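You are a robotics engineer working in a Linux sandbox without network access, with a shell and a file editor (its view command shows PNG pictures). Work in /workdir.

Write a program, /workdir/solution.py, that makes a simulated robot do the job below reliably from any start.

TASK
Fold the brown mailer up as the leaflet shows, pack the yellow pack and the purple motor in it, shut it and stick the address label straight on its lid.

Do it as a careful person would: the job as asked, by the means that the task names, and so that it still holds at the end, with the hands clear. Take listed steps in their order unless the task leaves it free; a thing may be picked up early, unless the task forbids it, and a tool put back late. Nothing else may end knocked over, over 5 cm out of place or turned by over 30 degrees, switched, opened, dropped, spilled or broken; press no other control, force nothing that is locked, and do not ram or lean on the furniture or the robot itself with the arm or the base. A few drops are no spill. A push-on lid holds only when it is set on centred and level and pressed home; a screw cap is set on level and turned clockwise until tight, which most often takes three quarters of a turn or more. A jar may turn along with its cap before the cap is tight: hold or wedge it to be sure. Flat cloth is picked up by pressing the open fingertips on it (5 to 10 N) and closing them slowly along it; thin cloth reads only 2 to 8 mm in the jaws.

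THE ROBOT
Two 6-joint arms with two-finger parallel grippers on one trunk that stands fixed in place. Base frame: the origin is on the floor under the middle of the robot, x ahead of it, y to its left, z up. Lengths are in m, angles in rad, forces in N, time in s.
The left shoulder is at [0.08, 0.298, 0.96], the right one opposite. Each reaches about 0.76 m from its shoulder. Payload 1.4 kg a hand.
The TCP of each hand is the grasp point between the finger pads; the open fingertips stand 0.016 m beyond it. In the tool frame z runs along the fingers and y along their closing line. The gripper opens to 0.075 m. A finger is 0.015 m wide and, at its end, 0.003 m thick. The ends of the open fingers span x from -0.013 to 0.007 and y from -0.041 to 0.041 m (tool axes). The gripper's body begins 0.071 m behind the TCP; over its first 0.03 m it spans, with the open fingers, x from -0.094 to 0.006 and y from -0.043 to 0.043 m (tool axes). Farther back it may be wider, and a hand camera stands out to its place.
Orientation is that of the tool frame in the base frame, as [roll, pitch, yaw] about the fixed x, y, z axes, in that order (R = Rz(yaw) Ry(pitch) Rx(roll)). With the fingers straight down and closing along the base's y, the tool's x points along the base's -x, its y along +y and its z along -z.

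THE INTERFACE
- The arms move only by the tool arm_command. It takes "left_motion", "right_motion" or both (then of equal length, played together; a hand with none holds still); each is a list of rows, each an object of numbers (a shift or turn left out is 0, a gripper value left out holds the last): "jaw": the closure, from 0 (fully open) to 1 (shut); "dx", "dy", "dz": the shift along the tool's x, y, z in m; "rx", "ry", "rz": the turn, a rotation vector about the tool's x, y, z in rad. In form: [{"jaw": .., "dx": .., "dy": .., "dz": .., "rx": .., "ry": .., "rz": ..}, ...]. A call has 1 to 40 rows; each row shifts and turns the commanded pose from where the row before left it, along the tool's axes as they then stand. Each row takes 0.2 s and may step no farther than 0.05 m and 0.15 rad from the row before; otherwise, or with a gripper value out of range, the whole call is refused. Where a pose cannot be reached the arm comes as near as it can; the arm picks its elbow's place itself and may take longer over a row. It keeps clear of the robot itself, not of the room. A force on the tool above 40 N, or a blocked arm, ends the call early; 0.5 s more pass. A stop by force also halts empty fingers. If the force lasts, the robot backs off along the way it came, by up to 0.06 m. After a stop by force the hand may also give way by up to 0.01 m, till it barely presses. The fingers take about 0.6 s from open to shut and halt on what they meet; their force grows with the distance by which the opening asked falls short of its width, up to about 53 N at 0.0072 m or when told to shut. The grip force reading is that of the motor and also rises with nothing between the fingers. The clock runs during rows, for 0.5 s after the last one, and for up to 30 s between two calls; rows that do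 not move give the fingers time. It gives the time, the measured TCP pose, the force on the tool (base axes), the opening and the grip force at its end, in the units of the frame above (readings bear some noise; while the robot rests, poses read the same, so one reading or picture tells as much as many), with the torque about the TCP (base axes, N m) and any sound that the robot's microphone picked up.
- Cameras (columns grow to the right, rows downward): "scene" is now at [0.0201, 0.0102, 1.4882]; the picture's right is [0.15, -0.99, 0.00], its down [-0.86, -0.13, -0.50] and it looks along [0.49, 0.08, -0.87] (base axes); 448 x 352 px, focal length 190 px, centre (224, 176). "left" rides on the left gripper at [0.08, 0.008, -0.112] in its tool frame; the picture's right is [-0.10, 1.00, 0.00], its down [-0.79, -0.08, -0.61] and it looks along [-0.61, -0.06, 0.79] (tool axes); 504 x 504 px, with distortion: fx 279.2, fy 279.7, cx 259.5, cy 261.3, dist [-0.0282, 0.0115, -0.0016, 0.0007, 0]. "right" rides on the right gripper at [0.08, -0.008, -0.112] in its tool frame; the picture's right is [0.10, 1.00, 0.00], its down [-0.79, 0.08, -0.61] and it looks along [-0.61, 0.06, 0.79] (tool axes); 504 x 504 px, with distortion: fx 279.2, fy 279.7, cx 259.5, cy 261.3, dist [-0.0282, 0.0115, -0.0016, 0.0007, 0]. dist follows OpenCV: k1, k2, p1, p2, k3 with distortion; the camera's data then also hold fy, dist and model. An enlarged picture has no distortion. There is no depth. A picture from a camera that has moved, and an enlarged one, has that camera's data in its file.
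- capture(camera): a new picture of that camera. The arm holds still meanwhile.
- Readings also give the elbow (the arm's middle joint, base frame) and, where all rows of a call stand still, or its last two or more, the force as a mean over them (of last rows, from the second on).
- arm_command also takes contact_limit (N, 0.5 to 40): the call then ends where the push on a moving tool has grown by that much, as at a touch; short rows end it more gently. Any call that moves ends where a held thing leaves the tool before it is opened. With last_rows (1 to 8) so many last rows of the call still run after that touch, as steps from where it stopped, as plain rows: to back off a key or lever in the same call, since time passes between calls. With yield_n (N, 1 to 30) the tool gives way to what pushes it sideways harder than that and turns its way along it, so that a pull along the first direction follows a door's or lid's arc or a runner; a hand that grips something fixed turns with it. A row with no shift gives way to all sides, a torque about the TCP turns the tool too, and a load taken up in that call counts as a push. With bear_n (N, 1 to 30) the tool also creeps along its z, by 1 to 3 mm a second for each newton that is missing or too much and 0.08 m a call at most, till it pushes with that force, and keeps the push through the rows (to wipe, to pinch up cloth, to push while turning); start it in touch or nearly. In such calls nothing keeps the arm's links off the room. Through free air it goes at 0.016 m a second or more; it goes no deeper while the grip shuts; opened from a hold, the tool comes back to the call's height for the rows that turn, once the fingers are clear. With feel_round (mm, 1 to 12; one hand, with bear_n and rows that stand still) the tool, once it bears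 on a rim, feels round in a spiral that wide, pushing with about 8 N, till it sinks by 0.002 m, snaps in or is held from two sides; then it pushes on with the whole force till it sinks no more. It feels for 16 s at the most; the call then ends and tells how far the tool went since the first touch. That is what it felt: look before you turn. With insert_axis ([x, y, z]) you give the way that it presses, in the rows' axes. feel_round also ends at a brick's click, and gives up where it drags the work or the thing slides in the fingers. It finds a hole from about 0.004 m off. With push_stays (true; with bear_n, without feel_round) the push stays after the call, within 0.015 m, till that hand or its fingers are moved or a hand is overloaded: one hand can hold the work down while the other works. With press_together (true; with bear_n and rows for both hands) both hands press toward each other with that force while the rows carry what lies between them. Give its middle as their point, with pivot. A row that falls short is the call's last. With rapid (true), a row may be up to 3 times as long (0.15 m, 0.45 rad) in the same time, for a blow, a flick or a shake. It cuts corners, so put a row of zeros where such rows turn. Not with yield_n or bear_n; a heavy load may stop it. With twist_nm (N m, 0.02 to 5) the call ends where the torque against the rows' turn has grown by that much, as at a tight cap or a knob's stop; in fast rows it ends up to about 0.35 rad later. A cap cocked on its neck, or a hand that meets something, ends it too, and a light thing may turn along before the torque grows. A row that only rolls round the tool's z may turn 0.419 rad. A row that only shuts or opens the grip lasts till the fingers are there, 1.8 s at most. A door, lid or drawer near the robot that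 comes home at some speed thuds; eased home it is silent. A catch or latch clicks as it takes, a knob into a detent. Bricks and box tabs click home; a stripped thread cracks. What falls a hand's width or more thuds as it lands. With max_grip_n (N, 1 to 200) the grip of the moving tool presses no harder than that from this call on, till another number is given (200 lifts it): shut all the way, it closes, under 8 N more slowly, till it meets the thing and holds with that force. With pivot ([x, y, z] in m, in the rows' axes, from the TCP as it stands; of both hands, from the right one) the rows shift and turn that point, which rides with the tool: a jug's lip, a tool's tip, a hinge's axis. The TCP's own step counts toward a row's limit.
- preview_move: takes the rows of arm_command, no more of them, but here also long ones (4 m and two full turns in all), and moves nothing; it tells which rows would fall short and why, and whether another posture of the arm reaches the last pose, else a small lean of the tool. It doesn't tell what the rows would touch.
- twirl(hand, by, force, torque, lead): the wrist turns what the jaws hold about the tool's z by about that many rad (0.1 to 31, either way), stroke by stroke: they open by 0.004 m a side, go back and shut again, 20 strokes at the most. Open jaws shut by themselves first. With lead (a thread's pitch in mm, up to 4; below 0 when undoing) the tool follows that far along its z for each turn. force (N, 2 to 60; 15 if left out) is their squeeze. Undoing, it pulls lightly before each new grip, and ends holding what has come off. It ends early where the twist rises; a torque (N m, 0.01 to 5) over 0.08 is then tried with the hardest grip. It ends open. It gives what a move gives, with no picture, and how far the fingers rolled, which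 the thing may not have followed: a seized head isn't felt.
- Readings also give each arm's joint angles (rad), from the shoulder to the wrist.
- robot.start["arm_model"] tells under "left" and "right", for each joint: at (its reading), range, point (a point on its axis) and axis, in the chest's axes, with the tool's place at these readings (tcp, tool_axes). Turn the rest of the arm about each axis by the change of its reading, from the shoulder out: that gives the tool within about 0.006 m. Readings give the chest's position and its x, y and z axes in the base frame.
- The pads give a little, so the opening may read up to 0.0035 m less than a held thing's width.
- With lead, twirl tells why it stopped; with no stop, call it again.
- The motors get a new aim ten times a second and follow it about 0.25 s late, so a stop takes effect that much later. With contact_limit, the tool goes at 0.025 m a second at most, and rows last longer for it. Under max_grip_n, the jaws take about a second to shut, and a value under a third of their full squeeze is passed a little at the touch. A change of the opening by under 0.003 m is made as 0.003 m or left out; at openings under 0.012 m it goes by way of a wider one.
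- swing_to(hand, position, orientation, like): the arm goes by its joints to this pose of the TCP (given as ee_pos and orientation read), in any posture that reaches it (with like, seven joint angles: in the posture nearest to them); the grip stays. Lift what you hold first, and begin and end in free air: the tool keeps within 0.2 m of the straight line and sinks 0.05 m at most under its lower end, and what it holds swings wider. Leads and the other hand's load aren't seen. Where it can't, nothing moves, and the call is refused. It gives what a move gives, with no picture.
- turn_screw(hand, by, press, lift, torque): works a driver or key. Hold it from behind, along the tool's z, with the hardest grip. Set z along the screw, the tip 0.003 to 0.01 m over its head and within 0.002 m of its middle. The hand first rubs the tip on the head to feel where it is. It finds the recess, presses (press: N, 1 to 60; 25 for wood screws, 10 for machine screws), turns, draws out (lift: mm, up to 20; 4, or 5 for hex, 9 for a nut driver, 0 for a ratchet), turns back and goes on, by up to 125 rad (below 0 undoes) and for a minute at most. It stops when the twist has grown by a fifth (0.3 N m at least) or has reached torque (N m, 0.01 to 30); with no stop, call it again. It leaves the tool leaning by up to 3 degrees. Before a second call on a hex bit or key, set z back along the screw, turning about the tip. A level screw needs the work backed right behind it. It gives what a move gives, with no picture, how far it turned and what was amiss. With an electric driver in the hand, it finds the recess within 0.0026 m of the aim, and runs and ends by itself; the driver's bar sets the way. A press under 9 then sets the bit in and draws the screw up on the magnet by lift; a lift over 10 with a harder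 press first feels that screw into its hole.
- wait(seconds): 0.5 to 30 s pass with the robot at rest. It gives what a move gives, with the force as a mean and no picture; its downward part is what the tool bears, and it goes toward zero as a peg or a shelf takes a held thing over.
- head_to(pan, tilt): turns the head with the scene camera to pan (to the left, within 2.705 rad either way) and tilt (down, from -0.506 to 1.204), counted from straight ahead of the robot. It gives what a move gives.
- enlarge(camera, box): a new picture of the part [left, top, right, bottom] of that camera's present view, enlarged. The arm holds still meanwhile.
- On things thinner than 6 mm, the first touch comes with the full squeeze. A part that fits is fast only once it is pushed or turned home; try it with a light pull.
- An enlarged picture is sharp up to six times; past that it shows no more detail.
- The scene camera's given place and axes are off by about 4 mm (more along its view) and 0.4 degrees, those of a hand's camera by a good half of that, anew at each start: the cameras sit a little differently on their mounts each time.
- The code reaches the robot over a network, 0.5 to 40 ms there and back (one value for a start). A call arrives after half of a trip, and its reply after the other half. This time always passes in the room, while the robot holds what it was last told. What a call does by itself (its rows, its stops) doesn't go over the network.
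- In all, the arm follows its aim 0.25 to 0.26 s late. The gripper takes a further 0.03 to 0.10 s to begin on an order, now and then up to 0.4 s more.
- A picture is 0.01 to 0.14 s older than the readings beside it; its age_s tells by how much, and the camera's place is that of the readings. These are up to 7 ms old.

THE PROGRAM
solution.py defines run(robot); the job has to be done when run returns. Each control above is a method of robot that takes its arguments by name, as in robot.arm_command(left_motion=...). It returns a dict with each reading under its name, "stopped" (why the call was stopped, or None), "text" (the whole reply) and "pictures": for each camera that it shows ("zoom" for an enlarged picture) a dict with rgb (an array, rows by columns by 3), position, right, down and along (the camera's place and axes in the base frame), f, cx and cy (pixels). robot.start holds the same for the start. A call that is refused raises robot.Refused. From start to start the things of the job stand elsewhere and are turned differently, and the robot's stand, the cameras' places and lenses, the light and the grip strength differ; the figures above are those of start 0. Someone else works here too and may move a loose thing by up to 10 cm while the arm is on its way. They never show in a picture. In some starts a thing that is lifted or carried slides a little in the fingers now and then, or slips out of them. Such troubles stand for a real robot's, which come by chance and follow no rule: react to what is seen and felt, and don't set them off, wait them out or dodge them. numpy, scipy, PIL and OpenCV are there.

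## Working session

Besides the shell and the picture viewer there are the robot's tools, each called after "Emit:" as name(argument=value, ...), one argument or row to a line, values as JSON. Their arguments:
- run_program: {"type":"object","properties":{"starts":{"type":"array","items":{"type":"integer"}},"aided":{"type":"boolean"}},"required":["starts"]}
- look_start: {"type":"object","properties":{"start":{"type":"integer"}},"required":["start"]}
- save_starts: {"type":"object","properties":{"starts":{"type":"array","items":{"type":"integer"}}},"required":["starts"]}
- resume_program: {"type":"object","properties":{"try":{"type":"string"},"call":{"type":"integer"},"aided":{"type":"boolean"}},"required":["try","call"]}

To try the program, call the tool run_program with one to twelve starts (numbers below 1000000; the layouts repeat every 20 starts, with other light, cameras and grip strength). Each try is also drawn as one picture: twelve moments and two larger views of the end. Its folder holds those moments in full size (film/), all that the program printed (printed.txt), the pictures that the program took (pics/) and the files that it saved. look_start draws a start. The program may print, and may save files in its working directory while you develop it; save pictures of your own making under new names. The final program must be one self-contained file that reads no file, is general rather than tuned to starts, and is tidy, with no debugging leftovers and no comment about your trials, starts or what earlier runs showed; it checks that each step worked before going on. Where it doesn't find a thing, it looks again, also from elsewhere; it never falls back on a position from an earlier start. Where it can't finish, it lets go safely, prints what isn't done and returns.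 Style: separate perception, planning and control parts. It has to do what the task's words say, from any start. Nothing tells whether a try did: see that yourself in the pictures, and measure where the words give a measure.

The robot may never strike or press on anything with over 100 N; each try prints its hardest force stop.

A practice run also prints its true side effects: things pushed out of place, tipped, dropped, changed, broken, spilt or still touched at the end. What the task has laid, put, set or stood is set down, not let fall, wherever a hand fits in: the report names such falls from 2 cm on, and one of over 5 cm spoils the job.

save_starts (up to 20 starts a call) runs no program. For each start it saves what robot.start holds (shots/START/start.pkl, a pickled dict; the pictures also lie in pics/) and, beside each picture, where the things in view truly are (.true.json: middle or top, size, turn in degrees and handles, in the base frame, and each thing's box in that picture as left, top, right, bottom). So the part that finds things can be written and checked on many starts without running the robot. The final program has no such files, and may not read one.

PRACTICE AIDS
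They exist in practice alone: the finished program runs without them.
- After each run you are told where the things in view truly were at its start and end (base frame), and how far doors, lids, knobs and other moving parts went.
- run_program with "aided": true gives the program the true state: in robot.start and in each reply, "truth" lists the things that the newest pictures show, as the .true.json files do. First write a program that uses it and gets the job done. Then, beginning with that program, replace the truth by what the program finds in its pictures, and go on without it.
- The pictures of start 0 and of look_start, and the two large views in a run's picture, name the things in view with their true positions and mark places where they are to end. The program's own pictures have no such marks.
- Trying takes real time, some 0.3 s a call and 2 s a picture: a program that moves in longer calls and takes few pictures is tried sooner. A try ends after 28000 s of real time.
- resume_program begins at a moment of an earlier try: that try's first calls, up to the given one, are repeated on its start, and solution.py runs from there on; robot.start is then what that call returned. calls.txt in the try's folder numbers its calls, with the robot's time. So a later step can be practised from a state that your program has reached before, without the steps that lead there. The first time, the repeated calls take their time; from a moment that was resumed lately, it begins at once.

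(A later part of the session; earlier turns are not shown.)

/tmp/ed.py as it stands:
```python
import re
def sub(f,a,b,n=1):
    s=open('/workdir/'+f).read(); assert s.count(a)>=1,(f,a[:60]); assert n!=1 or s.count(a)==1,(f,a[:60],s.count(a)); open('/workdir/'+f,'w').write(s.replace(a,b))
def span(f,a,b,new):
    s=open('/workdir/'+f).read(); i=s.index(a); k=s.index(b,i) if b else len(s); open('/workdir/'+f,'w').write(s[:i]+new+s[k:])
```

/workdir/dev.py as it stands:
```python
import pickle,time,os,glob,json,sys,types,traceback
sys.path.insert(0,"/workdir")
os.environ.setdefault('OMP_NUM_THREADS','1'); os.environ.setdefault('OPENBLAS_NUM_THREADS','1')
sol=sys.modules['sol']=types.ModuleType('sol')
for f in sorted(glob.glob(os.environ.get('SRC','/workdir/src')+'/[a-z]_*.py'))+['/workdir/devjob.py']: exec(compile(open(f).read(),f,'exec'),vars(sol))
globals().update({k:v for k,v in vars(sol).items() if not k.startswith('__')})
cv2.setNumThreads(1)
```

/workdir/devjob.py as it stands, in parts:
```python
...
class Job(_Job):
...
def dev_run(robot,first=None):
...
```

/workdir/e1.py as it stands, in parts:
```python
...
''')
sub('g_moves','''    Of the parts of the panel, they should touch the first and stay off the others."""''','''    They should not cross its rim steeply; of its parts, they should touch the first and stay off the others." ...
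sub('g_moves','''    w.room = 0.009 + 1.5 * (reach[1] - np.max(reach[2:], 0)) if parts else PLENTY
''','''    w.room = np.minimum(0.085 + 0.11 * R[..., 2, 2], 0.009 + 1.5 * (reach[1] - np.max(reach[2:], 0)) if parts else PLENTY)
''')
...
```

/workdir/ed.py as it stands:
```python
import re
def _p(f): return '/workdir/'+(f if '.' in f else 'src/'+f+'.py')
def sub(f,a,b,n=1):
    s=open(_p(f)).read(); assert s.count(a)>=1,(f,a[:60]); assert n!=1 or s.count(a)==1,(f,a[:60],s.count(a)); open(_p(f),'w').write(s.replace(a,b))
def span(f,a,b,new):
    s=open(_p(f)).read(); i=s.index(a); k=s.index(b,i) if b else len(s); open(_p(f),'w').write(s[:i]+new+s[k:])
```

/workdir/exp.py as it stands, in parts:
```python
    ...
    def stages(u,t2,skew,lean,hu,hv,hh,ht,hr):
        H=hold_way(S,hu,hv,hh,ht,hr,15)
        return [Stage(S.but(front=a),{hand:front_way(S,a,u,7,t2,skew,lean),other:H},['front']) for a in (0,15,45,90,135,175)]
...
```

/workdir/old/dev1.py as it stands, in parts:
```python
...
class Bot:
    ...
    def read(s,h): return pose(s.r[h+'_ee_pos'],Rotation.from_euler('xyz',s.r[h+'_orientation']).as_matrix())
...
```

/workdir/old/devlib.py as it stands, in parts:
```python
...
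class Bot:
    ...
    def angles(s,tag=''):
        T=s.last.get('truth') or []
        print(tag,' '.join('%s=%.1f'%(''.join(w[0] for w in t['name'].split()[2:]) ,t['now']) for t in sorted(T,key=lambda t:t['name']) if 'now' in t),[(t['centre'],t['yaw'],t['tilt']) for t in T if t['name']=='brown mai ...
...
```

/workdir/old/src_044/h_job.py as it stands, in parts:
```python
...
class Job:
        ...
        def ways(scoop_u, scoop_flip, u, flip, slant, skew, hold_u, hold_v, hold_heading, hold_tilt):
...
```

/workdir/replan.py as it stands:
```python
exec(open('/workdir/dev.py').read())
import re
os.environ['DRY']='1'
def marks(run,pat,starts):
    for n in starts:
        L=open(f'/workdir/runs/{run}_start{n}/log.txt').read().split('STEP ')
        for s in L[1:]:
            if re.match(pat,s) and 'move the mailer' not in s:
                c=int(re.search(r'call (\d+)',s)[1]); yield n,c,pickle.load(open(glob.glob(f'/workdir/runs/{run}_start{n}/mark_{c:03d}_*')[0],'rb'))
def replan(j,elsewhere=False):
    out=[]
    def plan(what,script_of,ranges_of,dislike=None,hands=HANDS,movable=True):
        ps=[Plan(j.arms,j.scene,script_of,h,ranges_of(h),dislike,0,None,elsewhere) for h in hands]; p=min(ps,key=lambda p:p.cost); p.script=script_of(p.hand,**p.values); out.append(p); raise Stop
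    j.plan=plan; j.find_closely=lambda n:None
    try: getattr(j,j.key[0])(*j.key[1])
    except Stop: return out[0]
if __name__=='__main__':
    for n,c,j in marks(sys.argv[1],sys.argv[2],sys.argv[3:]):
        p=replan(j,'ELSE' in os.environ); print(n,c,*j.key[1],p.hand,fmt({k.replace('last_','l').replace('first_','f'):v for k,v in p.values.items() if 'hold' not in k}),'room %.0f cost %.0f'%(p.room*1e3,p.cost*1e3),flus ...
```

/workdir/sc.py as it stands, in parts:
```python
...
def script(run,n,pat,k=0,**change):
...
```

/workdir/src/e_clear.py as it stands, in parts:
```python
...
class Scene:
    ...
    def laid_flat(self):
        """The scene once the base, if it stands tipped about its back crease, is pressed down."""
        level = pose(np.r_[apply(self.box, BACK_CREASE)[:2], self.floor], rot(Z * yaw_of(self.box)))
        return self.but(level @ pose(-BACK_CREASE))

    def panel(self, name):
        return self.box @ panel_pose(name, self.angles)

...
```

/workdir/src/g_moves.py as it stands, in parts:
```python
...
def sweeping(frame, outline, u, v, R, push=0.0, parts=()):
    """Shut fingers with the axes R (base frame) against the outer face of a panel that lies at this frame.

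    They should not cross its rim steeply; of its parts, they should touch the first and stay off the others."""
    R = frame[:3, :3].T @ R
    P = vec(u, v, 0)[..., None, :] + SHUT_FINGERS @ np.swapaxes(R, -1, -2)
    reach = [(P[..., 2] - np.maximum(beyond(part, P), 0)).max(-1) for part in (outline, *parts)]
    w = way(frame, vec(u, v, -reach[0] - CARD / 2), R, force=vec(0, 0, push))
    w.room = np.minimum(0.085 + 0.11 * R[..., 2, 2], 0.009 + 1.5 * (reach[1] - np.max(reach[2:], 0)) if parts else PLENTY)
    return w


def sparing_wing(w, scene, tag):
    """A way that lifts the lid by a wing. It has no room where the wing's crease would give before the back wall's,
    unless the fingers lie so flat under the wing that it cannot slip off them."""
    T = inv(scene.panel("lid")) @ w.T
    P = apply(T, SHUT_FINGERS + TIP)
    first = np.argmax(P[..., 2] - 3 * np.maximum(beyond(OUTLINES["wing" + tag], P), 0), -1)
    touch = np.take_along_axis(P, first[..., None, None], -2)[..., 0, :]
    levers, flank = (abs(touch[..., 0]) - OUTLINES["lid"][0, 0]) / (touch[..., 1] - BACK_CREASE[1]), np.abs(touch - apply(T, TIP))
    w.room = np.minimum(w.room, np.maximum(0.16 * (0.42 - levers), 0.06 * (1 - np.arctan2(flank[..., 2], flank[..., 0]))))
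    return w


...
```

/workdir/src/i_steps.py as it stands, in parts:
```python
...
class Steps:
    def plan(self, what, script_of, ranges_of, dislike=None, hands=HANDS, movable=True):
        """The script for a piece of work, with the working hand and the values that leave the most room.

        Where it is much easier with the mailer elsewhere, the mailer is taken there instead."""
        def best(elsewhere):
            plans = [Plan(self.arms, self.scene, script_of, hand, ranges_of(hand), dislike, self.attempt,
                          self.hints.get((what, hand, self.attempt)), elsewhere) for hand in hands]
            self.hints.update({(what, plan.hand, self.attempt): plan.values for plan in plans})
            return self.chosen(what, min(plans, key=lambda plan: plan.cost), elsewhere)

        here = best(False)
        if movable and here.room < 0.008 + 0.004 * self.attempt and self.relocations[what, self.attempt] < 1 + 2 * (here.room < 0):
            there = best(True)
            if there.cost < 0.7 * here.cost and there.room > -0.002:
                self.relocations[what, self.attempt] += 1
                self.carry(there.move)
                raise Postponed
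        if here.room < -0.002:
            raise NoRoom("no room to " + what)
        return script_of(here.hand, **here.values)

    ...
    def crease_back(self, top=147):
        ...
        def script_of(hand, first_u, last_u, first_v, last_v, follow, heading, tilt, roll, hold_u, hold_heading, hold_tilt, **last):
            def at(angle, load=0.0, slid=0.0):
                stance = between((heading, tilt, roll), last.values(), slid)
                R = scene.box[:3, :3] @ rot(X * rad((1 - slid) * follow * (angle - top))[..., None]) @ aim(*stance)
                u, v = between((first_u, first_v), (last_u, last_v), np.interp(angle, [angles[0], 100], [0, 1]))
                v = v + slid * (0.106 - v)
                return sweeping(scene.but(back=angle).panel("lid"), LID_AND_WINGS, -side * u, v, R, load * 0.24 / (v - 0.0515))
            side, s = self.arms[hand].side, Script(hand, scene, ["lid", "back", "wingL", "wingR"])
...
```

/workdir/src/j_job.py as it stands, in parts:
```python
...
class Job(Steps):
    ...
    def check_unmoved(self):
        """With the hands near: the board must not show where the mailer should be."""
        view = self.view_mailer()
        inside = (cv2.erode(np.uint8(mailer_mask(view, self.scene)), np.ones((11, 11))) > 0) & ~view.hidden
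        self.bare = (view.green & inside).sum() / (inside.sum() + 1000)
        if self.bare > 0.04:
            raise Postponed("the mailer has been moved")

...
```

```bash
cd /workdir && cat sc.py; cat > t5.py <<'E'
__name__='x'
exec(open('/workdir/sc.py').read())
for n in (21,23,26,27,28,29,30,31,33,37,39):
    L=[s for s in open(f'runs/079_start{n}/log.txt').read().split('STEP ')[1:] if re.match('fold_ear back R',s) and 'move the mailer' not in s]
    for k,s in enumerate(L):
        try: j,sc=script('079',n,'fold_ear back R',k)
        except Exception as e: print(n,k,e); continue
        o=[]
        for st in sc.stages[4:9]:
            if st.step:
                P=j.scene.laid_flat().but(back=j.scene.angles['back']+6,back_earR=st.scene.angles['back_earR']-10*(st is sc.stages[4])).panel('back_earR'); o.append('%.2f'%(P[:3,2]@st.ways['right'].T[:3,2]))
        print(n,k,'back %.0f ear %.0f'%(j.scene.angles['back'],j.scene.angles['back_earR']),o,re.findall(r'room (\S+)',s)[-1],re.findall(r'look.*(back=\S+).*(beR=\S+)',s))
E
SRC=src_v4 python t5.py 2>&1 | cut -c1-200 | head -30
```

```text
# script of a logged plan: sc.script(run,start,'step regex',k)
exec(open('/workdir/dev.py').read())
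import re
os.environ['DRY']='1'
def script(run,n,pat,k=0,**change):
    L=[s for s in open(f'/workdir/runs/{run}_start{n}/log.txt').read().split('STEP ')[1:] if re.match(pat,s) and 'move the mailer' not in s][k]
    c=int(re.search(r'call (\d+)',L)[1]); j=pickle.load(open(glob.glob(f'/workdir/runs/{run}_start{n}/mark_{c:03d}_*')[0],'rb'))
    pl=[l for l in L.split('\n') if ' plan ' in l and 'ELSE' not in l][-1]; vals={a:float(b) for a,b in re.findall(r'(\w+)=(\S+)',pl)}; hand='left' if ' left ' in pl else 'right'; out=[]
    def plan(what,script_of,*a,**k): out.append(script_of(hand,**{a:np.float64(b) for a,b in {**vals,**change}.items()})); raise Stop
    j.plan=plan; j.find_closely=lambda n:None
    try: getattr(j,j.key[0])(*j.key[1])
    except Stop: return j,out[0]
21 0 back 71 ear -17 ['-0.46', '-0.21', '0.03'] 10 [('back=89', 'beR=33')]
21 1 back 67 ear 33 ['-0.46', '-0.17', '0.14'] 15 [('back=67', 'beR=85')]
23 0 back 67 ear -12 ['-0.50', '-0.30', '-0.04'] 9 [('back=87', 'beR=30')]
23 1 back 66 ear 30 ['-0.31', '-0.01', '0.29'] 15 [('back=65', 'beR=85')]
26 0 back 65 ear -12 ['-0.89', '-0.73', '-0.43'] 3 [('back=65', 'beR=83')]
27 0 back 63 ear 0 ['-0.89', '-0.70', '-0.35'] 4 []
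27 1 back 65 ear 2 ['-0.87', '-0.70', '-0.43'] 3 []
27 2 back 67 ear 3 ['-0.83', '-0.63', '-0.30'] 7 [('back=62', 'beR=80')]
28 0 back 70 ear -15 ['-0.41', '-0.18', '0.06'] 11 [('back=66', 'beR=83')]
29 0 back 79 ear -34 ['-0.55', '-0.25', '0.08'] 9 [('back=73', 'beR=80')]
29 1 back 89 ear 79 ['0.28', '0.44', '0.56'] 8 [('back=89', 'beR=87')]
30 0 back 68 ear -10 ['-0.48', '-0.27', '-0.03'] 9 [('back=67', 'beR=79')]
30 1 back 67 ear 79 ['0.46', '0.56', '0.64'] 12 [('back=67', 'beR=89')]
31 0 back 75 ear -20 ['-0.47', '-0.16', '0.07'] 12 [('back=69', 'beR=85')]
33 0 back 78 ear -30 ['-0.77', '-0.52', '-0.26'] 8 [('back=71', 'beR=84')]
37 0 back 69 ear -14 ['-0.57', '-0.35', '-0.08'] 9 [('back=67', 'beR=85')]
39 0 back 75 ear -21 ['-0.73', '-0.47', '-0.22'] 9 [('back=68', 'beR=86')]
```

```bash
cd /workdir && cat > e3.py <<'E'
from ed import *
sub('g_moves','''    They should not cross its rim steeply; of its parts, they should touch the first and stay off the others."""''','''    Of the parts of the panel, they should touch the first and stay off the others."""''')
sub('g_moves','''    w.room = np.minimum(0.085 + 0.11 * R[..., 2, 2], 0.009 + 1.5 * (reach[1] - np.max(reach[2:], 0)) if parts else PLENTY)
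''','''    w.room = 0.009 + 1.5 * (reach[1] - np.max(reach[2:], 0)) if parts else PLENTY
''')
sub('g_moves','''def sparing_wing(''','''def lifting_lid(scene, u, v, R, push):
    """Shut fingers under the lid. They have no room where they cross its rim so steeply that they might miss it."""
    w = sweeping(scene.panel("lid"), LID_AND_WINGS, u, v, R, push)
    w.room = 0.085 + 0.11 * dot(R[..., 2], scene.panel("lid")[:3, 2])
    return w


def sparing_wing(''')
sub('i_steps','''sweeping(scene.but(back=angle).panel("lid"), LID_AND_WINGS, -side * u, v, R, load''','''lifting_lid(scene.but(back=angle), -side * u, v, R, load''')
sub('i_steps','''        if here.room < -0.002:
''','''        if here.room < -0.002 - 0.0015 * self.attempt:
''')
E
python e3.py; (ELSE=1 python replan.py 079 'fold_ear back R try 0' 26 33 27 > o1.txt 2>&1;  python replan.py 079 'crease_back try 0' 26 >> o1.txt 2>&1) & python replan.py 079 'fold_ear back R try 0' 21 23 26 27 29 33 >o2.txt 2>&1; wait; cut -c1-220 o1.txt o2.txt | head -30; cat dry.py | cut -c1-200
```

```text
26 169 back R right heading=189 tilt=53.6 roll=-87.6 lheading=106 ltilt=47 lroll=-107 turn_at=73.9 v=0.0706 room -0 cost 108
33 159 back R right heading=151 tilt=53 roll=-126 lheading=118 ltilt=43.4 lroll=-119 turn_at=89.1 v=0.0702 room 5 cost 60
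27 170 back R right heading=146 tilt=50.1 roll=-136 lheading=138 ltilt=38.5 lroll=34.9 turn_at=84.2 v=0.0702 room -6 cost 131
26 93 right fu=0.062 lu=0.0495 fv=0.182 lv=0.196 follow=0.0994 heading=144 tilt=67.9 roll=-112 lheading=192 ltilt=0.253 lroll=-173 room 6 cost 58
21 169 back R right heading=170 tilt=44.5 roll=-123 lheading=135 ltilt=38.5 lroll=-174 turn_at=51.3 v=0.0724 room 9 cost 15
23 183 back R right heading=175 tilt=58 roll=-92.3 lheading=129 ltilt=39.8 lroll=13.1 turn_at=55.9 v=0.0686 room 1 cost 81
26 169 back R right heading=145 tilt=56 roll=-126 lheading=95 ltilt=46.9 lroll=-93.2 turn_at=68.5 v=0.0724 room -4 cost 79
27 170 back R right heading=185 tilt=46.7 roll=-73.2 lheading=136 ltilt=47.9 lroll=-157 turn_at=73 v=0.0721 room 3 cost 53
29 183 back R right heading=152 tilt=57.2 roll=-122 lheading=142 ltilt=48 lroll=7.53 turn_at=69 v=0.0718 room 8 cost 40
33 159 back R right heading=161 tilt=58 roll=-105 lheading=119 ltilt=48 lroll=-121 turn_at=99.8 v=0.067 room 7 cost 34
"""kinematic dry run of the whole job with perfect perception: python3 dry.py START [stop_step]"""
import os; os.environ['DRY']='1'
exec(open('/workdir/dev.py').read())
class Mock:
    class Refused(Exception): pass
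    def __init__(s,n):
        s.start=pickle.load(open(f'/workdir/shots/{n}/start.pkl','rb')); s.A={h:Arm(s.start,h) for h in HANDS}
        s.T={h:pose(s.start[h+'_ee_pos'],Rotation.from_euler('xyz',s.start[h+'_orientation']).as_matrix()) for h in HANDS}
        s.r={k:v for k,v in s.start.items() if k not in('truth','pictures')}; s.r.update(text='',stopped=None)
    def arm_command(s,left_motion=None,right_motion=None,**o):
        ms={h:m for h,m in (('left',left_motion),('right',right_motion)) if m}; s.r=dict(s.r)
        n=len(next(iter(ms.values()))); assert 1<=n<=40 and all(len(m)==n for m in ms.values())
        for k in range(n):
            for h,m in ms.items():
                x=np.array([m[k].get(c,0) for c in ('dx','dy','dz','rx','ry','rz')],float); s.T[h]=s.T[h]@twist(x); s.r[h+'_opening']=max(0.075*(1-m[k]['jaw']),.003)
        for h in ms:
            s.r[h+'_ee_pos']=s.T[h][:3,3].tolist(); s.r[h+'_orientation']=Rotation.from_matrix(s.T[h][:3,:3]).as_euler('xyz').tolist(); s.r[h+'_joint angles']=np.insert(s.A[h].solve(s.T[h]),2,0).tolis
        s.r['t']+=0.2*n+0.5; s.r['text']='t: click'; return s.r
    def swing_to(s,**a): return s.r
    def wait(s,seconds): s.r=dict(s.r,t=s.r['t']+seconds); return s.r
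def look(s,worked=(),o=()):
    s.clear_view()
    if s.scene.angles['back']==80: s.scene=s.scene.but(back=90)
    if 'label' in s.done: s.label=s.scene.box@LABEL_SEAT
    log('  look',brief(state_of(s.scene)),s.things())
Job.look=look
for m in 'note check_unmoved confirm find_closely'.split(): setattr(Job,m,lambda *a:None)
for m in 'arrived gripped'.split(): setattr(Job,m,lambda *a:(lambda:None))
def dry_job(n):
    j=Job(Mock(n)); j.scene=start_scene(n); E=pickle.load(open('/workdir/errors72.pkl','rb'))
    for h in HANDS:
        if (n,h) in E: j.arms[h].set_errors(E[n,h]*np.repeat([1,1,0,0,0,0],3))
    os.makedirs(f'/tmp/dry{n}',exist_ok=True); os.chdir(f'/tmp/dry{n}'); return j
if __name__=='__main__':
    j=dry_job(int(sys.argv[1])); Job.stop=lambda j,k:k[0] in sys.argv[2:] or j.attempt>2
    try: j.work(); print('DONE',j.hands.reading['t'],time.process_time())
    except Stop: print('STOP')
```

```bash
cd /workdir && cat > t6.py <<'E'
__name__='x'
exec(open('/workdir/replan.py').read())
_b=breed
for n,c,j in marks('079','fold_ear back R try 0',sys.argv[1:]):
    for cfg in ((16,160,16),(32,200,40)):
        o=[]; t=time.process_time()
        for sd in range(5):
            breed=lambda judge,ranges,seed,hint,rounds:_b(judge,ranges,sd,hint,*cfg)
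            p=replan(j); o.append('%.0f/%.0f'%(p.room*1e3,p.cost*1e3))
        print(n,cfg,o,'%.0fs'%((time.process_time()-t)/5),flush=True)
E
export OMP_NUM_THREADS=1 OPENBLAS_NUM_THREADS=1; python t6.py 23 26 > o1.txt 2>&1 & python t6.py 29 33 > o2.txt 2>&1; wait; cat o1.txt o2.txt | cut -c1-200
```

```text
23 (16, 160, 16) ['1/81', '1/81', '1/81', '1/81', '1/81'] 8s
23 (32, 200, 40) ['1/81', '1/81', '1/81', '1/81', '1/81'] 7s
26 (16, 160, 16) ['-4/79', '-4/79', '-4/79', '-4/79', '-4/79'] 7s
26 (32, 200, 40) ['-4/79', '-4/79', '-4/79', '-4/79', '-4/79'] 7s
29 (16, 160, 16) ['8/40', '8/40', '8/40', '8/40', '8/40'] 8s
29 (32, 200, 40) ['8/40', '8/40', '8/40', '8/40', '8/40'] 8s
33 (16, 160, 16) ['7/34', '7/34', '7/34', '7/34', '7/34'] 8s
33 (32, 200, 40) ['7/34', '7/34', '7/34', '7/34', '7/34'] 8s
```

```bash
cd /workdir && cat dev.py; grep -n "breed" src/*.py devjob.py | head
```

```text
import pickle,time,os,glob,json,sys,types,traceback
sys.path.insert(0,"/workdir")
os.environ.setdefault('OMP_NUM_THREADS','1'); os.environ.setdefault('OPENBLAS_NUM_THREADS','1')
sol=sys.modules['sol']=types.ModuleType('sol')
for f in sorted(glob.glob(os.environ.get('SRC','/workdir/src')+'/[a-z]_*.py'))+['/workdir/devjob.py']: exec(compile(open(f).read(),f,'exec'),vars(sol))
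globals().update({k:v for k,v in vars(sol).items() if not k.startswith('__')})
cv2.setNumThreads(1)
src/f_plan.py:109:def breed(judge, ranges, seed=0, hint=None, rounds=16, count=160, kept=16):
src/f_plan.py:162:        values, self.room, self.cost = breed(judge, {**ranges, **RELOCATIONS} if elsewhere else ranges, seed, hint, 26 if elsewhere else 16)
```

```bash
cd /workdir && sed -i 's/            breed=lambda/            sol.breed=lambda/' t6.py; python t6.py 23 26 > o1.txt 2>&1 & python t6.py 29 33 > o2.txt 2>&1; wait; cat o1.txt o2.txt | cut -c1-200
```

```text
23 (16, 160, 16) ['1/81', '9/18', '9/15', '7/24', '9/15'] 7s
23 (32, 200, 40) ['9/14', '9/15', '9/14', '9/14', '9/14'] 16s
26 (16, 160, 16) ['-4/79', '-0/58', '2/50', '-24/363', '1/40'] 8s
26 (32, 200, 40) ['2/41', '2/41', '2/39', '2/42', '2/41'] 15s
29 (16, 160, 16) ['8/40', '8/23', '9/18', '9/23', '4/47'] 8s
29 (32, 200, 40) ['13/15', '9/17', '9/19', '9/21', '9/18'] 15s
33 (16, 160, 16) ['7/34', '8/29', '7/33', '-0/92', '5/43'] 8s
33 (32, 200, 40) ['7/27', '9/25', '4/44', '-1/83', '7/28'] 16s
```

```bash
cd /workdir && cat > e4.py <<'E'
from ed import *
sub('f_plan','rounds=16, count=160, kept=16','rounds=30, count=200, kept=40')
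sub('f_plan','26 if elsewhere else 16','42 if elsewhere else min(8 + 2 * len(ranges), 32)')
E
python e4.py; cat > build.py <<'E'
"""concatenates src into one file, without the development hooks"""
import glob,re,sys
s=''.join(open(f).read() for f in sorted(glob.glob('/workdir/src/[a-z]_*.py')))
s=re.sub(r'\n *self\.(note|starting)\(.*\)(?=\n)','',s)
s=re.sub(r'self\.chosen\(what, (.*), elsewhere\)',r'\1',s)
s=s.replace('self.bare','bare')
s=re.sub(r'self\.noticed\(trouble\)','report(trouble)',s) if 'def report' in s else re.sub(r'\n *self\.noticed\(.*\)(?=\n)','',s)
compile(s,'x','exec'); open(sys.argv[1] if len(sys.argv)>1 else '/workdir/final.py','w').write(s); print(len(s.split('\n')),'lines')
E
python build.py; cat > solution.py <<'E'
exec(open('/workdir/dev.py').read())
Job.stop=staticmethod(lambda j,key: j.attempt>=4 or j.hands.reading['t']>2300)
def run(robot):
    if int(robot.start['left_ee_pos'][0]*1e4)%2: Job.trace=('fold_ear','fold_wing')
    dev_run(robot)
E
(timeout 570 python dry.py 3 > o1.txt 2>&1) & (timeout 570 python dry.py 17 > o2.txt 2>&1); wait; for f in o1 o2; do grep -E "^STEP|TROUBLE|DONE|Error|STOP" $f.txt | awk '{printf "%s %s %s; ",$2,$3,$4}' | cut -c1-1500; tail -3 $f.txt | cut -c1-200; done
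```

```text
2514 lines
begin try 0; crease_front try 0; crease_back try 0; set_back_wall 68 try; fold_ear back L; Postponed  ; fold_ear back L; fold_ear back R; fold_ear front L; fold_ear front R; set_back_wall 87 try; roll_side L try; seat_side L try; roll_side R try; Postponed  ; roll_side R try; seat_side L try; seat_side R try; pack pack try; Postponed  ; pack pack try; pack motor try; fold_wing L try; fold_wing R try; fold_tuck try 0; Postponed  ; fold_tuck try 0; shut_lid try 0; stick_label try 0; smooth_label try 0; 603.8999999999996 301.789373513 ; 
  plan press the label on right tilt=13 flip=-0.136 room 18 cost 2 1s 
  look 498 -17 -98.0 front=81 back=88 lid=90 tuck=90 feL=87 beL=87 outerL=90 topL=90 innerL=90 wingL=93 feR=87 beR=87 outerR=90 topR=90 innerR=90 wingR=93 packIN 38 4 90 motorIN -23 4 -90 feeder 449 -
DONE 603.8999999999996 301.789373513
begin try 0; crease_front try 0; crease_back try 0; Postponed  ; crease_back try 0; set_back_wall 68 try; fold_ear back L; fold_ear back R; Postponed  ; fold_ear back R; fold_ear front L; fold_ear front R; set_back_wall 87 try; roll_side L try; Postponed  ; roll_side L try; seat_side L try; roll_side R try; seat_side L try; seat_side R try; pack pack try; Postponed  ; pack pack try; pack pack try; pack motor try; fold_wing L try; fold_wing R try; fold_tuck try 0; Postponed  ; fold_tuck try 0; shut_lid try 0; stick_label try 0; smooth_label try 0; 640.2999999999997 328.343805114 ; 
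  plan press the label on right tilt=13.3 flip=-0.338 room 18 cost 2 2s 
  look 498 -15 -95.2 front=81 back=88 lid=90 tuck=90 feL=87 beL=87 outerL=90 topL=90 innerL=90 wingL=93 feR=87 beR=87 outerR=90 topR=90 innerR=90 wingR=93 packIN 38 4 90 motorIN -23 4 -90 feeder 499 -
DONE 640.2999999999997 328.343805114
```

Emit:
run_program(
  starts=[1040,2062,3084,4112,5134,6155,7176,8198,9205,10227,11253,12277],
  aided=true,
)

```text
start 1040: the program ran to its end; ended at 1237 s after 513 calls; force stops 0; side effects: none; picture: runs/080_start1040/film.png
truly, at the start (base frame, m): brown mailer middle [0.392, 0.072, 0.75], turned -72.0 degrees; yellow pack middle [0.349, 0.377, 0.762], turned -173.0 degrees; brown mailer inside top [0.395, 0.073, 0.752], turned -72.0 degrees; purple motor middle [0.447, 0.414, 0.767], turned 127.0 degrees; address label middle [0.41, -0.261, 0.824], turned -90.0 degrees; brown mailer left inner wall middle [0.334, 0.25, 0.75], turned to -0.0 degrees (shut 90.0, open 0.0); brown mailer right front ear middle [0.345, -0.051, 0.75], turned to -0.0 degrees (shut 90.0, open 0.0); brown mailer front wall middle [0.312, 0.046, 0.75], turned to 0.0 degrees (shut 90.0, open 0.0); brown mailer left wall top middle [0.345, 0.217, 0.75], turned to -0.0 degrees (shut 90.0, open 0.0); brown mailer left outer wall middle [0.356, 0.182, 0.75], turned to -0.0 degrees (shut 90.0, open 0.0); brown mailer right outer wall middle [0.427, -0.038, 0.75], turned to 0.0 degrees (shut 90.0, open 0.0); brown mailer left back ear middle [0.439, 0.195, 0.75], turned to 0.0 degrees (shut 90.0, open 0.0); brown mailer right wall top middle [0.439, -0.072, 0.75], turned to -0.0 degrees (shut 90.0, open 0.0); brown mailer left front ear middle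 [0.282, 0.144, 0.75], turned to -0.0 degrees (shut 90.0, open 0.0); brown mailer right inner wall middle [0.449, -0.106, 0.75], turned to -0.0 degrees (shut 90.0, open 0.0); brown mailer left lid wing middle [0.52, 0.214, 0.75], turned to 0.0 degrees (shut 90.0, open 0.0)
truly, at the end (base frame, m): brown mailer middle [0.421, 0.012, 0.75], turned -94.0 degrees; yellow pack middle [0.42, -0.024, 0.765], turned 173.0 degrees; brown mailer inside top [0.425, 0.012, 0.752], turned -94.0 degrees; purple motor middle [0.429, 0.048, 0.77], turned -160.0 degrees; address label middle [0.411, -0.261, 0.824], turned -90.0 degrees; label feeder middle [0.454, -0.26, 0.786], turned -90.0 degrees; model lighthouse middle [0.59, -0.71, 0.866], turned -90.0 degrees; teal platter middle [0.59, -0.71, 0.814], turned -90.0 degrees; brown mailer right lid wing middle [0.464, -0.087, 0.865], turned to -0.5 degrees (shut 90.0, open 0.0)
truly, parts that move: brown mailer left inner wall turns from 90 (shut) to 0 (open) degrees: -0 at the start, -0 to 111.3 on the way, 88.2 at the end; brown mailer right front ear turns from 90 (shut) to 0 (open) degrees: -0 at the start, -12.9 to 163.8 on the way, 89.4 at the end; brown mailer front wall turns from 90 (shut) to 0 (open) degrees: 0 at the start, 0 to 141.1 on the way, 89.4 at the end; brown mailer left wall top turns from 90 (shut) to 0 (open) degrees: -0 at the start, -0 to 98.1 on the way, 91.1 at the end; brown mailer left outer wall turns from 90 (shut) to 0 (open) degrees: -0 at the start, -0 to 90.4 on the way, 89.6 at the end; brown mailer right outer wall turns from 90 (shut) to 0 (open) degrees: 0 at the start, 0 to 90.4 on the way, 89.6 at the end; brown mailer left back ear turns from 90 (shut) to 0 (open) degrees: 0 at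 the start, -40.9 to 161.5 on the way, 89.5 at the end; brown mailer right wall top turns from 90 (shut) to 0 (open) degrees: -0 at the start, -0.4 to 98.2 on the way, 90.5 at the end
STOP ('fold_wing', ('L',))

start 2062: the program ran to its end; ended at 1164 s after 401 calls; force stops 0; side effects: none; picture: runs/080_start2062/film.png
truly, at the start (base frame, m): brown mailer middle [0.483, 0.034, 0.75], turned 43.0 degrees; yellow pack middle [0.574, 0.303, 0.762], turned -67.0 degrees; brown mailer inside top [0.481, 0.037, 0.752], turned 43.0 degrees; purple motor middle [0.33, 0.331, 0.767], turned 87.0 degrees; address label middle [0.416, -0.242, 0.824], turned -90.0 degrees; brown mailer left inner wall middle [0.347, -0.094, 0.75], turned to -0.0 degrees (shut 90.0, open 0.0); brown mailer tuck flap middle [0.316, 0.213, 0.75], turned to -0.0 degrees (shut 90.0, open 0.0); brown mailer left wall top middle [0.373, -0.07, 0.75], turned to -0.0 degrees (shut 90.0, open 0.0); brown mailer left outer wall middle [0.399, -0.045, 0.75], turned to -0.0 degrees (shut 90.0, open 0.0); brown mailer lid middle [0.37, 0.156, 0.75], turned to -0.0 degrees (shut 90.0, open 0.0); brown mailer left back ear middle [0.352, 0.024, 0.75], turned to 0.0 degrees (shut 90.0, open 0.0); brown mailer right lid wing middle [0.44, 0.221, 0.75], turned to 0.0 degrees (shut 90.0, open 0.0); brown mailer left front ear middle [0.465, -0.096, 0.75], turned to -0.0 degrees (shut 90.0, open 0.0); brown mailer left lid wing middle [0.3, 0.09, 0.75], turned to 0.0 degrees (shut 90.0, open 0.0); label feeder middle [0.459, -0.242, 0.786], turned -90.0 degrees; brown mailer back wall middle [0.426, 0.096, 0.75], turned to -0.0 degrees (shut 90.0, open 0.0)
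truly, at the end (base frame, m): brown mailer middle [0.483, 0.106, 0.75], turned -90.0 degrees; yellow pack middle [0.574, 0.304, 0.762], turned -67.0 degrees; brown mailer inside top [0.487, 0.106, 0.752], turned -90.0 degrees; purple motor middle [0.33, 0.331, 0.767], turned 87.0 degrees; address label middle [0.417, -0.242, 0.824], turned -90.0 degrees; label feeder middle [0.46, -0.242, 0.786], turned -90.0 degrees; model lighthouse middle [0.59, -0.71, 0.866], turned -90.0 degrees; brown mailer left wall top middle [0.483, 0.23, 0.805], turned to 36.3 degrees (shut 90.0, open 0.0); teal platter middle [0.59, -0.71, 0.814], turned -90.0 degrees; brown mailer left inner wall middle [0.483, 0.2, 0.819], turned to 72.2 degrees (shut 90.0, open 0.0); brown mailer left front ear middle [0.448, 0.186, 0.785], turned to 90.0 degrees (shut 90.0, open 0.0); brown mailer left outer wall middle [0.483, 0.209, 0.776], turned to 51.6 degrees (shut 90.0, open 0.0)
truly, parts that move: brown mailer left inner wall turns from 90 (shut) to 0 (open) degrees: -0 at the start, -0 to 121.6 on the way, 72.2 at the end; brown mailer tuck flap turns from 90 (shut) to 0 (open) degrees: -0 at the start, -0 to -0 on the way, -0 at the end; brown mailer left wall top turns from 90 (shut) to 0 (open) degrees: -0 at the start, -0 to 69.3 on the way, 36.3 at the end; brown mailer left outer wall turns from 90 (shut) to 0 (open) degrees: -0 at the start, -0 to 90.4 on the way, 51.6 at the end; brown mailer lid turns from 90 (shut) to 0 (open) degrees: -0 at the start, -8.2 to 1.9 on the way, 0.1 at the end; brown mailer left back ear turns from 90 (shut) to 0 (open) degrees: 0 at the start, -50.8 to 162.6 on the way, 89.3 at the end; brown mailer right lid wing turns from 90 (shut) to 0 (open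) degrees: 0 at the start, -1.6 to 4.9 on the way, 1.4 at the end; brown mailer left front ear turns from 90 (shut) to 0 (open) degrees: -0 at the start, -12.2 to 164.5 on the way, 90 at the end
STOP ('roll_side', ('L',))

start 3084: the program ran to its end; ended at 1256 s after 590 calls; force stops 0; side effects: post motor was dropped, not set down; purple motor was let fall 16 cm into its place; picture: runs/080_start3084/film.png
truly, at the start (base frame, m): brown mailer middle [0.358, 0.193, 0.75], turned -90.0 degrees; yellow pack middle [0.531, 0.51, 0.762], turned 68.0 degrees; brown mailer inside top [0.362, 0.193, 0.752], turned -90.0 degrees; purple motor middle [0.263, 0.405, 0.767], turned 130.0 degrees; address label middle [0.358, -0.122, 0.824], turned -90.0 degrees; brown mailer right front ear middle [0.275, 0.091, 0.75], turned to -0.0 degrees (shut 90.0, open 0.0); brown mailer right inner wall middle [0.356, 0.006, 0.75], turned to -0.0 degrees (shut 90.0, open 0.0); brown mailer right wall top middle [0.357, 0.041, 0.75], turned to -0.0 degrees (shut 90.0, open 0.0); brown mailer right outer wall middle [0.357, 0.077, 0.75], turned to 0.0 degrees (shut 90.0, open 0.0); brown mailer left front ear middle [0.276, 0.296, 0.75], turned to -0.0 degrees (shut 90.0, open 0.0); brown mailer left inner wall middle [0.359, 0.38, 0.75], turned to -0.0 degrees (shut 90.0, open 0.0); brown mailer left wall top middle [0.359, 0.345, 0.75], turned to -0.0 degrees (shut 90.0, open 0.0); label feeder middle [0.401, -0.122, 0.786], turned -90.0 degrees; brown mailer left outer wall middle [0.359, 0.309, 0.75], turned to -0.0 degrees (shut 90.0, open 0.0); brown mailer front wall middle [0.274, 0.194, 0.75], turned to 0.0 degrees (shut 90.0, open 0.0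); brown mailer right back ear middle [0.44, 0.09, 0.75], turned to 0.0 degrees (shut 90.0, open 0.0)
truly, at the end (base frame, m): brown mailer middle [0.421, 0.14, 0.75], turned -95.0 degrees; purple motor middle [0.282, 0.51, 0.767], turned 49.0 degrees; address label middle [0.425, 0.131, 0.815], turned -96.0 degrees; model lighthouse middle [0.54, -0.61, 0.866], turned -90.0 degrees; teal platter middle [0.54, -0.61, 0.814], turned -90.0 degrees; brown mailer left wall top middle [0.428, 0.22, 0.815], turned to 92.4 degrees (shut 90.0, open 0.0); label feeder middle [0.401, -0.122, 0.786], turned -90.0 degrees; brown mailer left outer wall middle [0.428, 0.224, 0.783], turned to 89.6 degrees (shut 90.0, open 0.0); brown mailer left inner wall middle [0.428, 0.216, 0.784], turned to 86.9 degrees (shut 90.0, open 0.0); brown mailer left lid wing middle [0.429, 0.212, 0.789], turned to 90.6 degrees (shut 90.0, open 0.0)
truly, parts that move: brown mailer right front ear turns from 90 (shut) to 0 (open) degrees: -0 at the start, -12.1 to 161 on the way, 89.4 at the end; brown mailer right inner wall turns from 90 (shut) to 0 (open) degrees: -0 at the start, -0 to 111.2 on the way, 89.7 at the end; brown mailer right wall top turns from 90 (shut) to 0 (open) degrees: -0 at the start, -0 to 98.2 on the way, 89.7 at the end; brown mailer right outer wall turns from 90 (shut) to 0 (open) degrees: 0 at the start, 0 to 90.4 on the way, 89.6 at the end; brown mailer left front ear turns from 90 (shut) to 0 (open) degrees: -0 at the start, -12.1 to 162.9 on the way, 89.5 at the end; brown mailer left inner wall turns from 90 (shut) to 0 (open) degrees: -0 at the start, -0 to 113.3 on the way, 86.9 at the end; brown mailer left wall top turns from 90 (shut) to 0 (open) degrees: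 -0 at the start, -0.4 to 98.2 on the way, 92.4 at the end; brown mailer left outer wall turns from 90 (shut) to 0 (open) degrees: -0 at the start, -0 to 90.3 on the way, 89.6 at the end
DONE ('smooth_label', ())

start 4112: the program ran to its end; ended at 1216 s after 494 calls; force stops 0; side effects: none; picture: runs/080_start4112/film.png
truly, at the start (base frame, m): brown mailer middle [0.357, 0.03, 0.75], turned -91.0 degrees; yellow pack middle [0.504, 0.251, 0.762], turned -137.0 degrees; brown mailer inside top [0.361, 0.03, 0.752], turned -91.0 degrees; purple motor middle [0.288, 0.35, 0.767], turned 112.0 degrees; address label middle [0.355, -0.285, 0.824], turned -91.0 degrees; label feeder middle [0.398, -0.286, 0.786], turned -91.0 degrees; brown mailer left inner wall middle [0.36, 0.216, 0.75], turned to -0.0 degrees (shut 90.0, open 0.0); brown mailer left wall top middle [0.359, 0.181, 0.75], turned to -0.0 degrees (shut 90.0, open 0.0); brown mailer left outer wall middle [0.359, 0.146, 0.75], turned to -0.0 degrees (shut 90.0, open 0.0); brown mailer left front ear middle [0.276, 0.133, 0.75], turned to -0.0 degrees (shut 90.0, open 0.0); brown mailer left back ear middle [0.441, 0.131, 0.75], turned to 0.0 degrees (shut 90.0, open 0.0); brown mailer front wall middle [0.273, 0.031, 0.75], turned to 0.0 degrees (shut 90.0, open 0.0); brown mailer right inner wall middle [0.354, -0.157, 0.75], turned to -0.0 degrees (shut 90.0, open 0.0); brown mailer left lid wing middle [0.525, 0.123, 0.75], turned to 0.0 degrees (shut 90.0, open 0.0); brown mailer back wall middle [0.441, 0.028, 0.75], turned to -0.0 degrees (shut 90.0, open 0.0); parcel board middle [0.432, 0.028, 0.744], turned -91.0 degrees
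truly, at the end (base frame, m): brown mailer middle [0.463, -0.015, 0.75], turned -96.0 degrees; purple motor middle [0.457, 0.006, 0.77], turned 174.0 degrees; address label middle [0.464, -0.028, 0.815], turned -96.0 degrees; label feeder middle [0.399, -0.286, 0.786], turned -91.0 degrees; model lighthouse middle [0.54, -0.71, 0.866], turned -90.0 degrees; teal platter middle [0.54, -0.71, 0.814], turned -90.0 degrees
truly, parts that move: brown mailer left inner wall turns from 90 (shut) to 0 (open) degrees: -0 at the start, -0 to 111.9 on the way, 88.9 at the end; brown mailer left wall top turns from 90 (shut) to 0 (open) degrees: -0 at the start, -0.5 to 98.2 on the way, 90.4 at the end; brown mailer left outer wall turns from 90 (shut) to 0 (open) degrees: -0 at the start, -0 to 90.4 on the way, 89.6 at the end; brown mailer left front ear turns from 90 (shut) to 0 (open) degrees: -0 at the start, -12.2 to 166.6 on the way, 89.5 at the end; brown mailer left back ear turns from 90 (shut) to 0 (open) degrees: 0 at the start, -50.5 to 168.3 on the way, 89.5 at the end; brown mailer front wall turns from 90 (shut) to 0 (open) degrees: 0 at the start, 0 to 140.8 on the way, 89.2 at the end; brown mailer right inner wall turns from 90 (shut) to 0 (open) degrees: -0 at the start, -0 to 109.8 on the way, 89.5 at the end; brown mailer left lid wing turns from 90 (shut) to 0 (open) degrees: 0 at the start, -2.7 to 167.6 on the way, 99.5 at the end
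DONE ('smooth_label', ())

start 5134: the program ran to its end; ended at 1434 s after 602 calls; force stops 0; side effects: none; picture: runs/080_start5134/film.png
truly, at the start (base frame, m): brown mailer middle [0.462, -0.015, 0.75], turned -90.0 degrees; yellow pack middle [0.548, 0.306, 0.762], turned 172.0 degrees; brown mailer inside top [0.466, -0.015, 0.752], turned -90.0 degrees; purple motor middle [0.434, 0.329, 0.767], turned 100.0 degrees; address label middle [0.468, -0.33, 0.824], turned -90.0 degrees; brown mailer right front ear middle [0.381, -0.119, 0.75], turned to -0.0 degrees (shut 90.0, open 0.0); brown mailer left front ear middle [0.379, 0.087, 0.75], turned to -0.0 degrees (shut 90.0, open 0.0); brown mailer front wall middle [0.379, -0.016, 0.75], turned to 0.0 degrees (shut 90.0, open 0.0); brown mailer left wall top middle [0.461, 0.136, 0.75], turned to -0.0 degrees (shut 90.0, open 0.0); brown mailer left outer wall middle [0.461, 0.101, 0.75], turned to -0.0 degrees (shut 90.0, open 0.0); brown mailer left inner wall middle [0.461, 0.171, 0.75], turned to -0.0 degrees (shut 90.0, open 0.0); brown mailer right outer wall middle [0.463, -0.131, 0.75], turned to 0.0 degrees (shut 90.0, open 0.0); brown mailer right wall top middle [0.464, -0.167, 0.75], turned to -0.0 degrees (shut 90.0, open 0.0); brown mailer right inner wall middle [0.464, -0.202, 0.75], turned to -0.0 degrees (shut 90.0, open 0.0); brown mailer left back ear middle [0.544, 0.088, 0.75], turned to 0.0 degrees (shut 90.0, open 0.0); brown mailer right back ear middle [0.546, -0.117, 0.75], turned to 0.0 degrees (shut 90.0, open 0.0)
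truly, at the end (base frame, m): brown mailer middle [0.484, -0.038, 0.75], turned -98.0 degrees; purple motor middle [0.493, -0.015, 0.77], turned 172.0 degrees; address label middle [0.487, -0.052, 0.815], turned -98.0 degrees; label feeder middle [0.511, -0.33, 0.786], turned -90.0 degrees; brown mailer right wall top middle [0.472, -0.117, 0.816], turned to 89.7 degrees (shut 90.0, open 0.0)
truly, parts that move: brown mailer right front ear turns from 90 (shut) to 0 (open) degrees: -0 at the start, -12.5 to 163.3 on the way, 89.4 at the end; brown mailer left front ear turns from 90 (shut) to 0 (open) degrees: -0 at the start, -12.5 to 169.1 on the way, 89.5 at the end; brown mailer front wall turns from 90 (shut) to 0 (open) degrees: 0 at the start, 0 to 141 on the way, 89.2 at the end; brown mailer left wall top turns from 90 (shut) to 0 (open) degrees: -0 at the start, -0 to 98.2 on the way, 92.9 at the end; brown mailer left outer wall turns from 90 (shut) to 0 (open) degrees: -0 at the start, -0 to 90.3 on the way, 89.6 at the end; brown mailer left inner wall turns from 90 (shut) to 0 (open) degrees: -0 at the start, -0 to 110.4 on the way, 86.4 at the end; brown mailer right outer wall turns from 90 (shut) to 0 (open) degrees: 0 at the start, 0 to 90.4 on the way, 89.6 at the end; brown mailer right wall top turns from 90 (shut) to 0 (open) degrees: -0 at the start, -0 to 98.2 on the way, 89.7 at the end
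DONE ('smooth_label', ())

start 6155: the program ran to its end; ended at 1066 s after 431 calls; force stops 0; side effects: none; picture: runs/080_start6155/film.png
truly, at the start (base frame, m): brown mailer middle [0.359, 0.187, 0.75], turned -104.0 degrees; yellow pack middle [0.533, 0.365, 0.762], turned -111.0 degrees; brown mailer inside top [0.363, 0.186, 0.752], turned -104.0 degrees; purple motor middle [0.467, 0.465, 0.767], turned 154.0 degrees; address label middle [0.365, -0.217, 0.824], turned -90.0 degrees; brown mailer left front ear middle [0.304, 0.307, 0.75], turned to -0.0 degrees (shut 90.0, open 0.0); brown mailer right inner wall middle [0.314, 0.006, 0.75], turned to -0.0 degrees (shut 90.0, open 0.0); brown mailer right wall top middle [0.323, 0.04, 0.75], turned to -0.0 degrees (shut 90.0, open 0.0); brown mailer right outer wall middle [0.331, 0.075, 0.75], turned to 0.0 degrees (shut 90.0, open 0.0); brown mailer right front ear middle [0.254, 0.107, 0.75], turned to -0.0 degrees (shut 90.0, open 0.0); brown mailer left outer wall middle [0.387, 0.3, 0.75], turned to -0.0 degrees (shut 90.0, open 0.0); brown mailer left wall top middle [0.396, 0.335, 0.75], turned to -0.0 degrees (shut 90.0, open 0.0); brown mailer front wall middle [0.278, 0.207, 0.75], turned to 0.0 degrees (shut 90.0, open 0.0); brown mailer left inner wall middle [0.404, 0.368, 0.75], turned to -0.0 degrees (shut 90.0, open 0.0); brown mailer right back ear middle [0.415, 0.068, 0.75], turned to 0.0 degrees (shut 90.0, open 0.0); brown mailer left back ear middle [0.464, 0.267, 0.75], turned to 0.0 degrees (shut 90.0, open 0.0)
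truly, at the end (base frame, m): brown mailer middle [0.412, -0.006, 0.75], turned -94.0 degrees; yellow pack middle [0.426, -0.024, 0.765], turned -165.0 degrees; brown mailer inside top [0.416, -0.007, 0.752], turned -94.0 degrees; purple motor middle [0.402, 0.027, 0.77], turned -172.0 degrees; address label middle [0.365, -0.217, 0.824], turned -90.0 degrees; model lighthouse middle [0.54, -0.66, 0.866], turned -90.0 degrees; label feeder middle [0.408, -0.217, 0.786], turned -90.0 degrees; teal platter middle [0.54, -0.66, 0.814], turned -90.0 degrees; brown mailer right lid wing middle [0.448, -0.105, 0.865], turned to 0.4 degrees (shut 90.0, open 0.0); brown mailer right wall top middle [0.406, -0.086, 0.816], turned to 90.0 degrees (shut 90.0, open 0.0)
truly, parts that move: brown mailer left front ear turns from 90 (shut) to 0 (open) degrees: -0 at the start, -11.6 to 166.1 on the way, 89.5 at the end; brown mailer right inner wall turns from 90 (shut) to 0 (open) degrees: -0 at the start, -0 to 110.8 on the way, 89.4 at the end; brown mailer right wall top turns from 90 (shut) to 0 (open) degrees: -0 at the start, -0 to 98.2 on the way, 90 at the end; brown mailer right outer wall turns from 90 (shut) to 0 (open) degrees: 0 at the start, 0 to 90.4 on the way, 89.6 at the end; brown mailer right front ear turns from 90 (shut) to 0 (open) degrees: -0 at the start, -11.6 to 162.8 on the way, 89.4 at the end; brown mailer left outer wall turns from 90 (shut) to 0 (open) degrees: -0 at the start, -0 to 90.3 on the way, 89.6 at the end; brown mailer left wall top turns from 90 (shut) to 0 (open) degrees: -0 at the start, -0.3 to 98.2 on the way, 90.8 at the end; brown mailer front wall turns from 90 (shut) to 0 (open) degrees: 0 at the start, -0.1 to 140.5 on the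 way, 89.2 at the end
STOP ('fold_wing', ('L',))

start 7176: the program ran to its end; ended at 1335 s after 610 calls; force stops 0; side effects: none; picture: runs/080_start7176/film.png
truly, at the start (base frame, m): brown mailer middle [0.463, 0.169, 0.75], turned -91.0 degrees; yellow pack middle [0.624, 0.355, 0.762], turned -179.0 degrees; brown mailer inside top [0.467, 0.169, 0.752], turned -91.0 degrees; purple motor middle [0.509, 0.501, 0.767], turned -86.0 degrees; address label middle [0.463, -0.146, 0.824], turned -91.0 degrees; brown mailer right front ear middle [0.379, 0.068, 0.75], turned to -0.0 degrees (shut 90.0, open 0.0); brown mailer left inner wall middle [0.465, 0.356, 0.75], turned to -0.0 degrees (shut 90.0, open 0.0); brown mailer left front ear middle [0.381, 0.273, 0.75], turned to -0.0 degrees (shut 90.0, open 0.0); brown mailer left wall top middle [0.464, 0.321, 0.75], turned to -0.0 degrees (shut 90.0, open 0.0); brown mailer left outer wall middle [0.464, 0.285, 0.75], turned to -0.0 degrees (shut 90.0, open 0.0); brown mailer right inner wall middle [0.461, -0.017, 0.75], turned to -0.0 degrees (shut 90.0, open 0.0); brown mailer right wall top middle [0.462, 0.018, 0.75], turned to -0.0 degrees (shut 90.0, open 0.0); brown mailer right outer wall middle [0.462, 0.053, 0.75], turned to 0.0 degrees (shut 90.0, open 0.0); brown mailer front wall middle [0.379, 0.17, 0.75], turned to 0.0 degrees (shut 90.0, open 0.0); brown mailer left back ear middle [0.546, 0.271, 0.75], turned to 0.0 degrees (shut 90.0, open 0.0); label feeder middle [0.506, -0.146, 0.786], turned -91.0 degrees
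truly, at the end (base frame, m): brown mailer middle [0.422, 0.125, 0.75], turned -89.0 degrees; purple motor middle [0.429, 0.148, 0.77], turned -176.0 degrees; address label middle [0.427, 0.115, 0.815], turned -89.0 degrees; brown mailer left wall top middle [0.421, 0.206, 0.816], turned to 90.0 degrees (shut 90.0, open 0.0); model lighthouse middle [0.64, -0.61, 0.866], turned -90.0 degrees; brown mailer left outer wall middle [0.421, 0.209, 0.783], turned to 89.6 degrees (shut 90.0, open 0.0); teal platter middle [0.64, -0.61, 0.814], turned -90.0 degrees; brown mailer left inner wall middle [0.421, 0.202, 0.784], turned to 89.4 degrees (shut 90.0, open 0.0)
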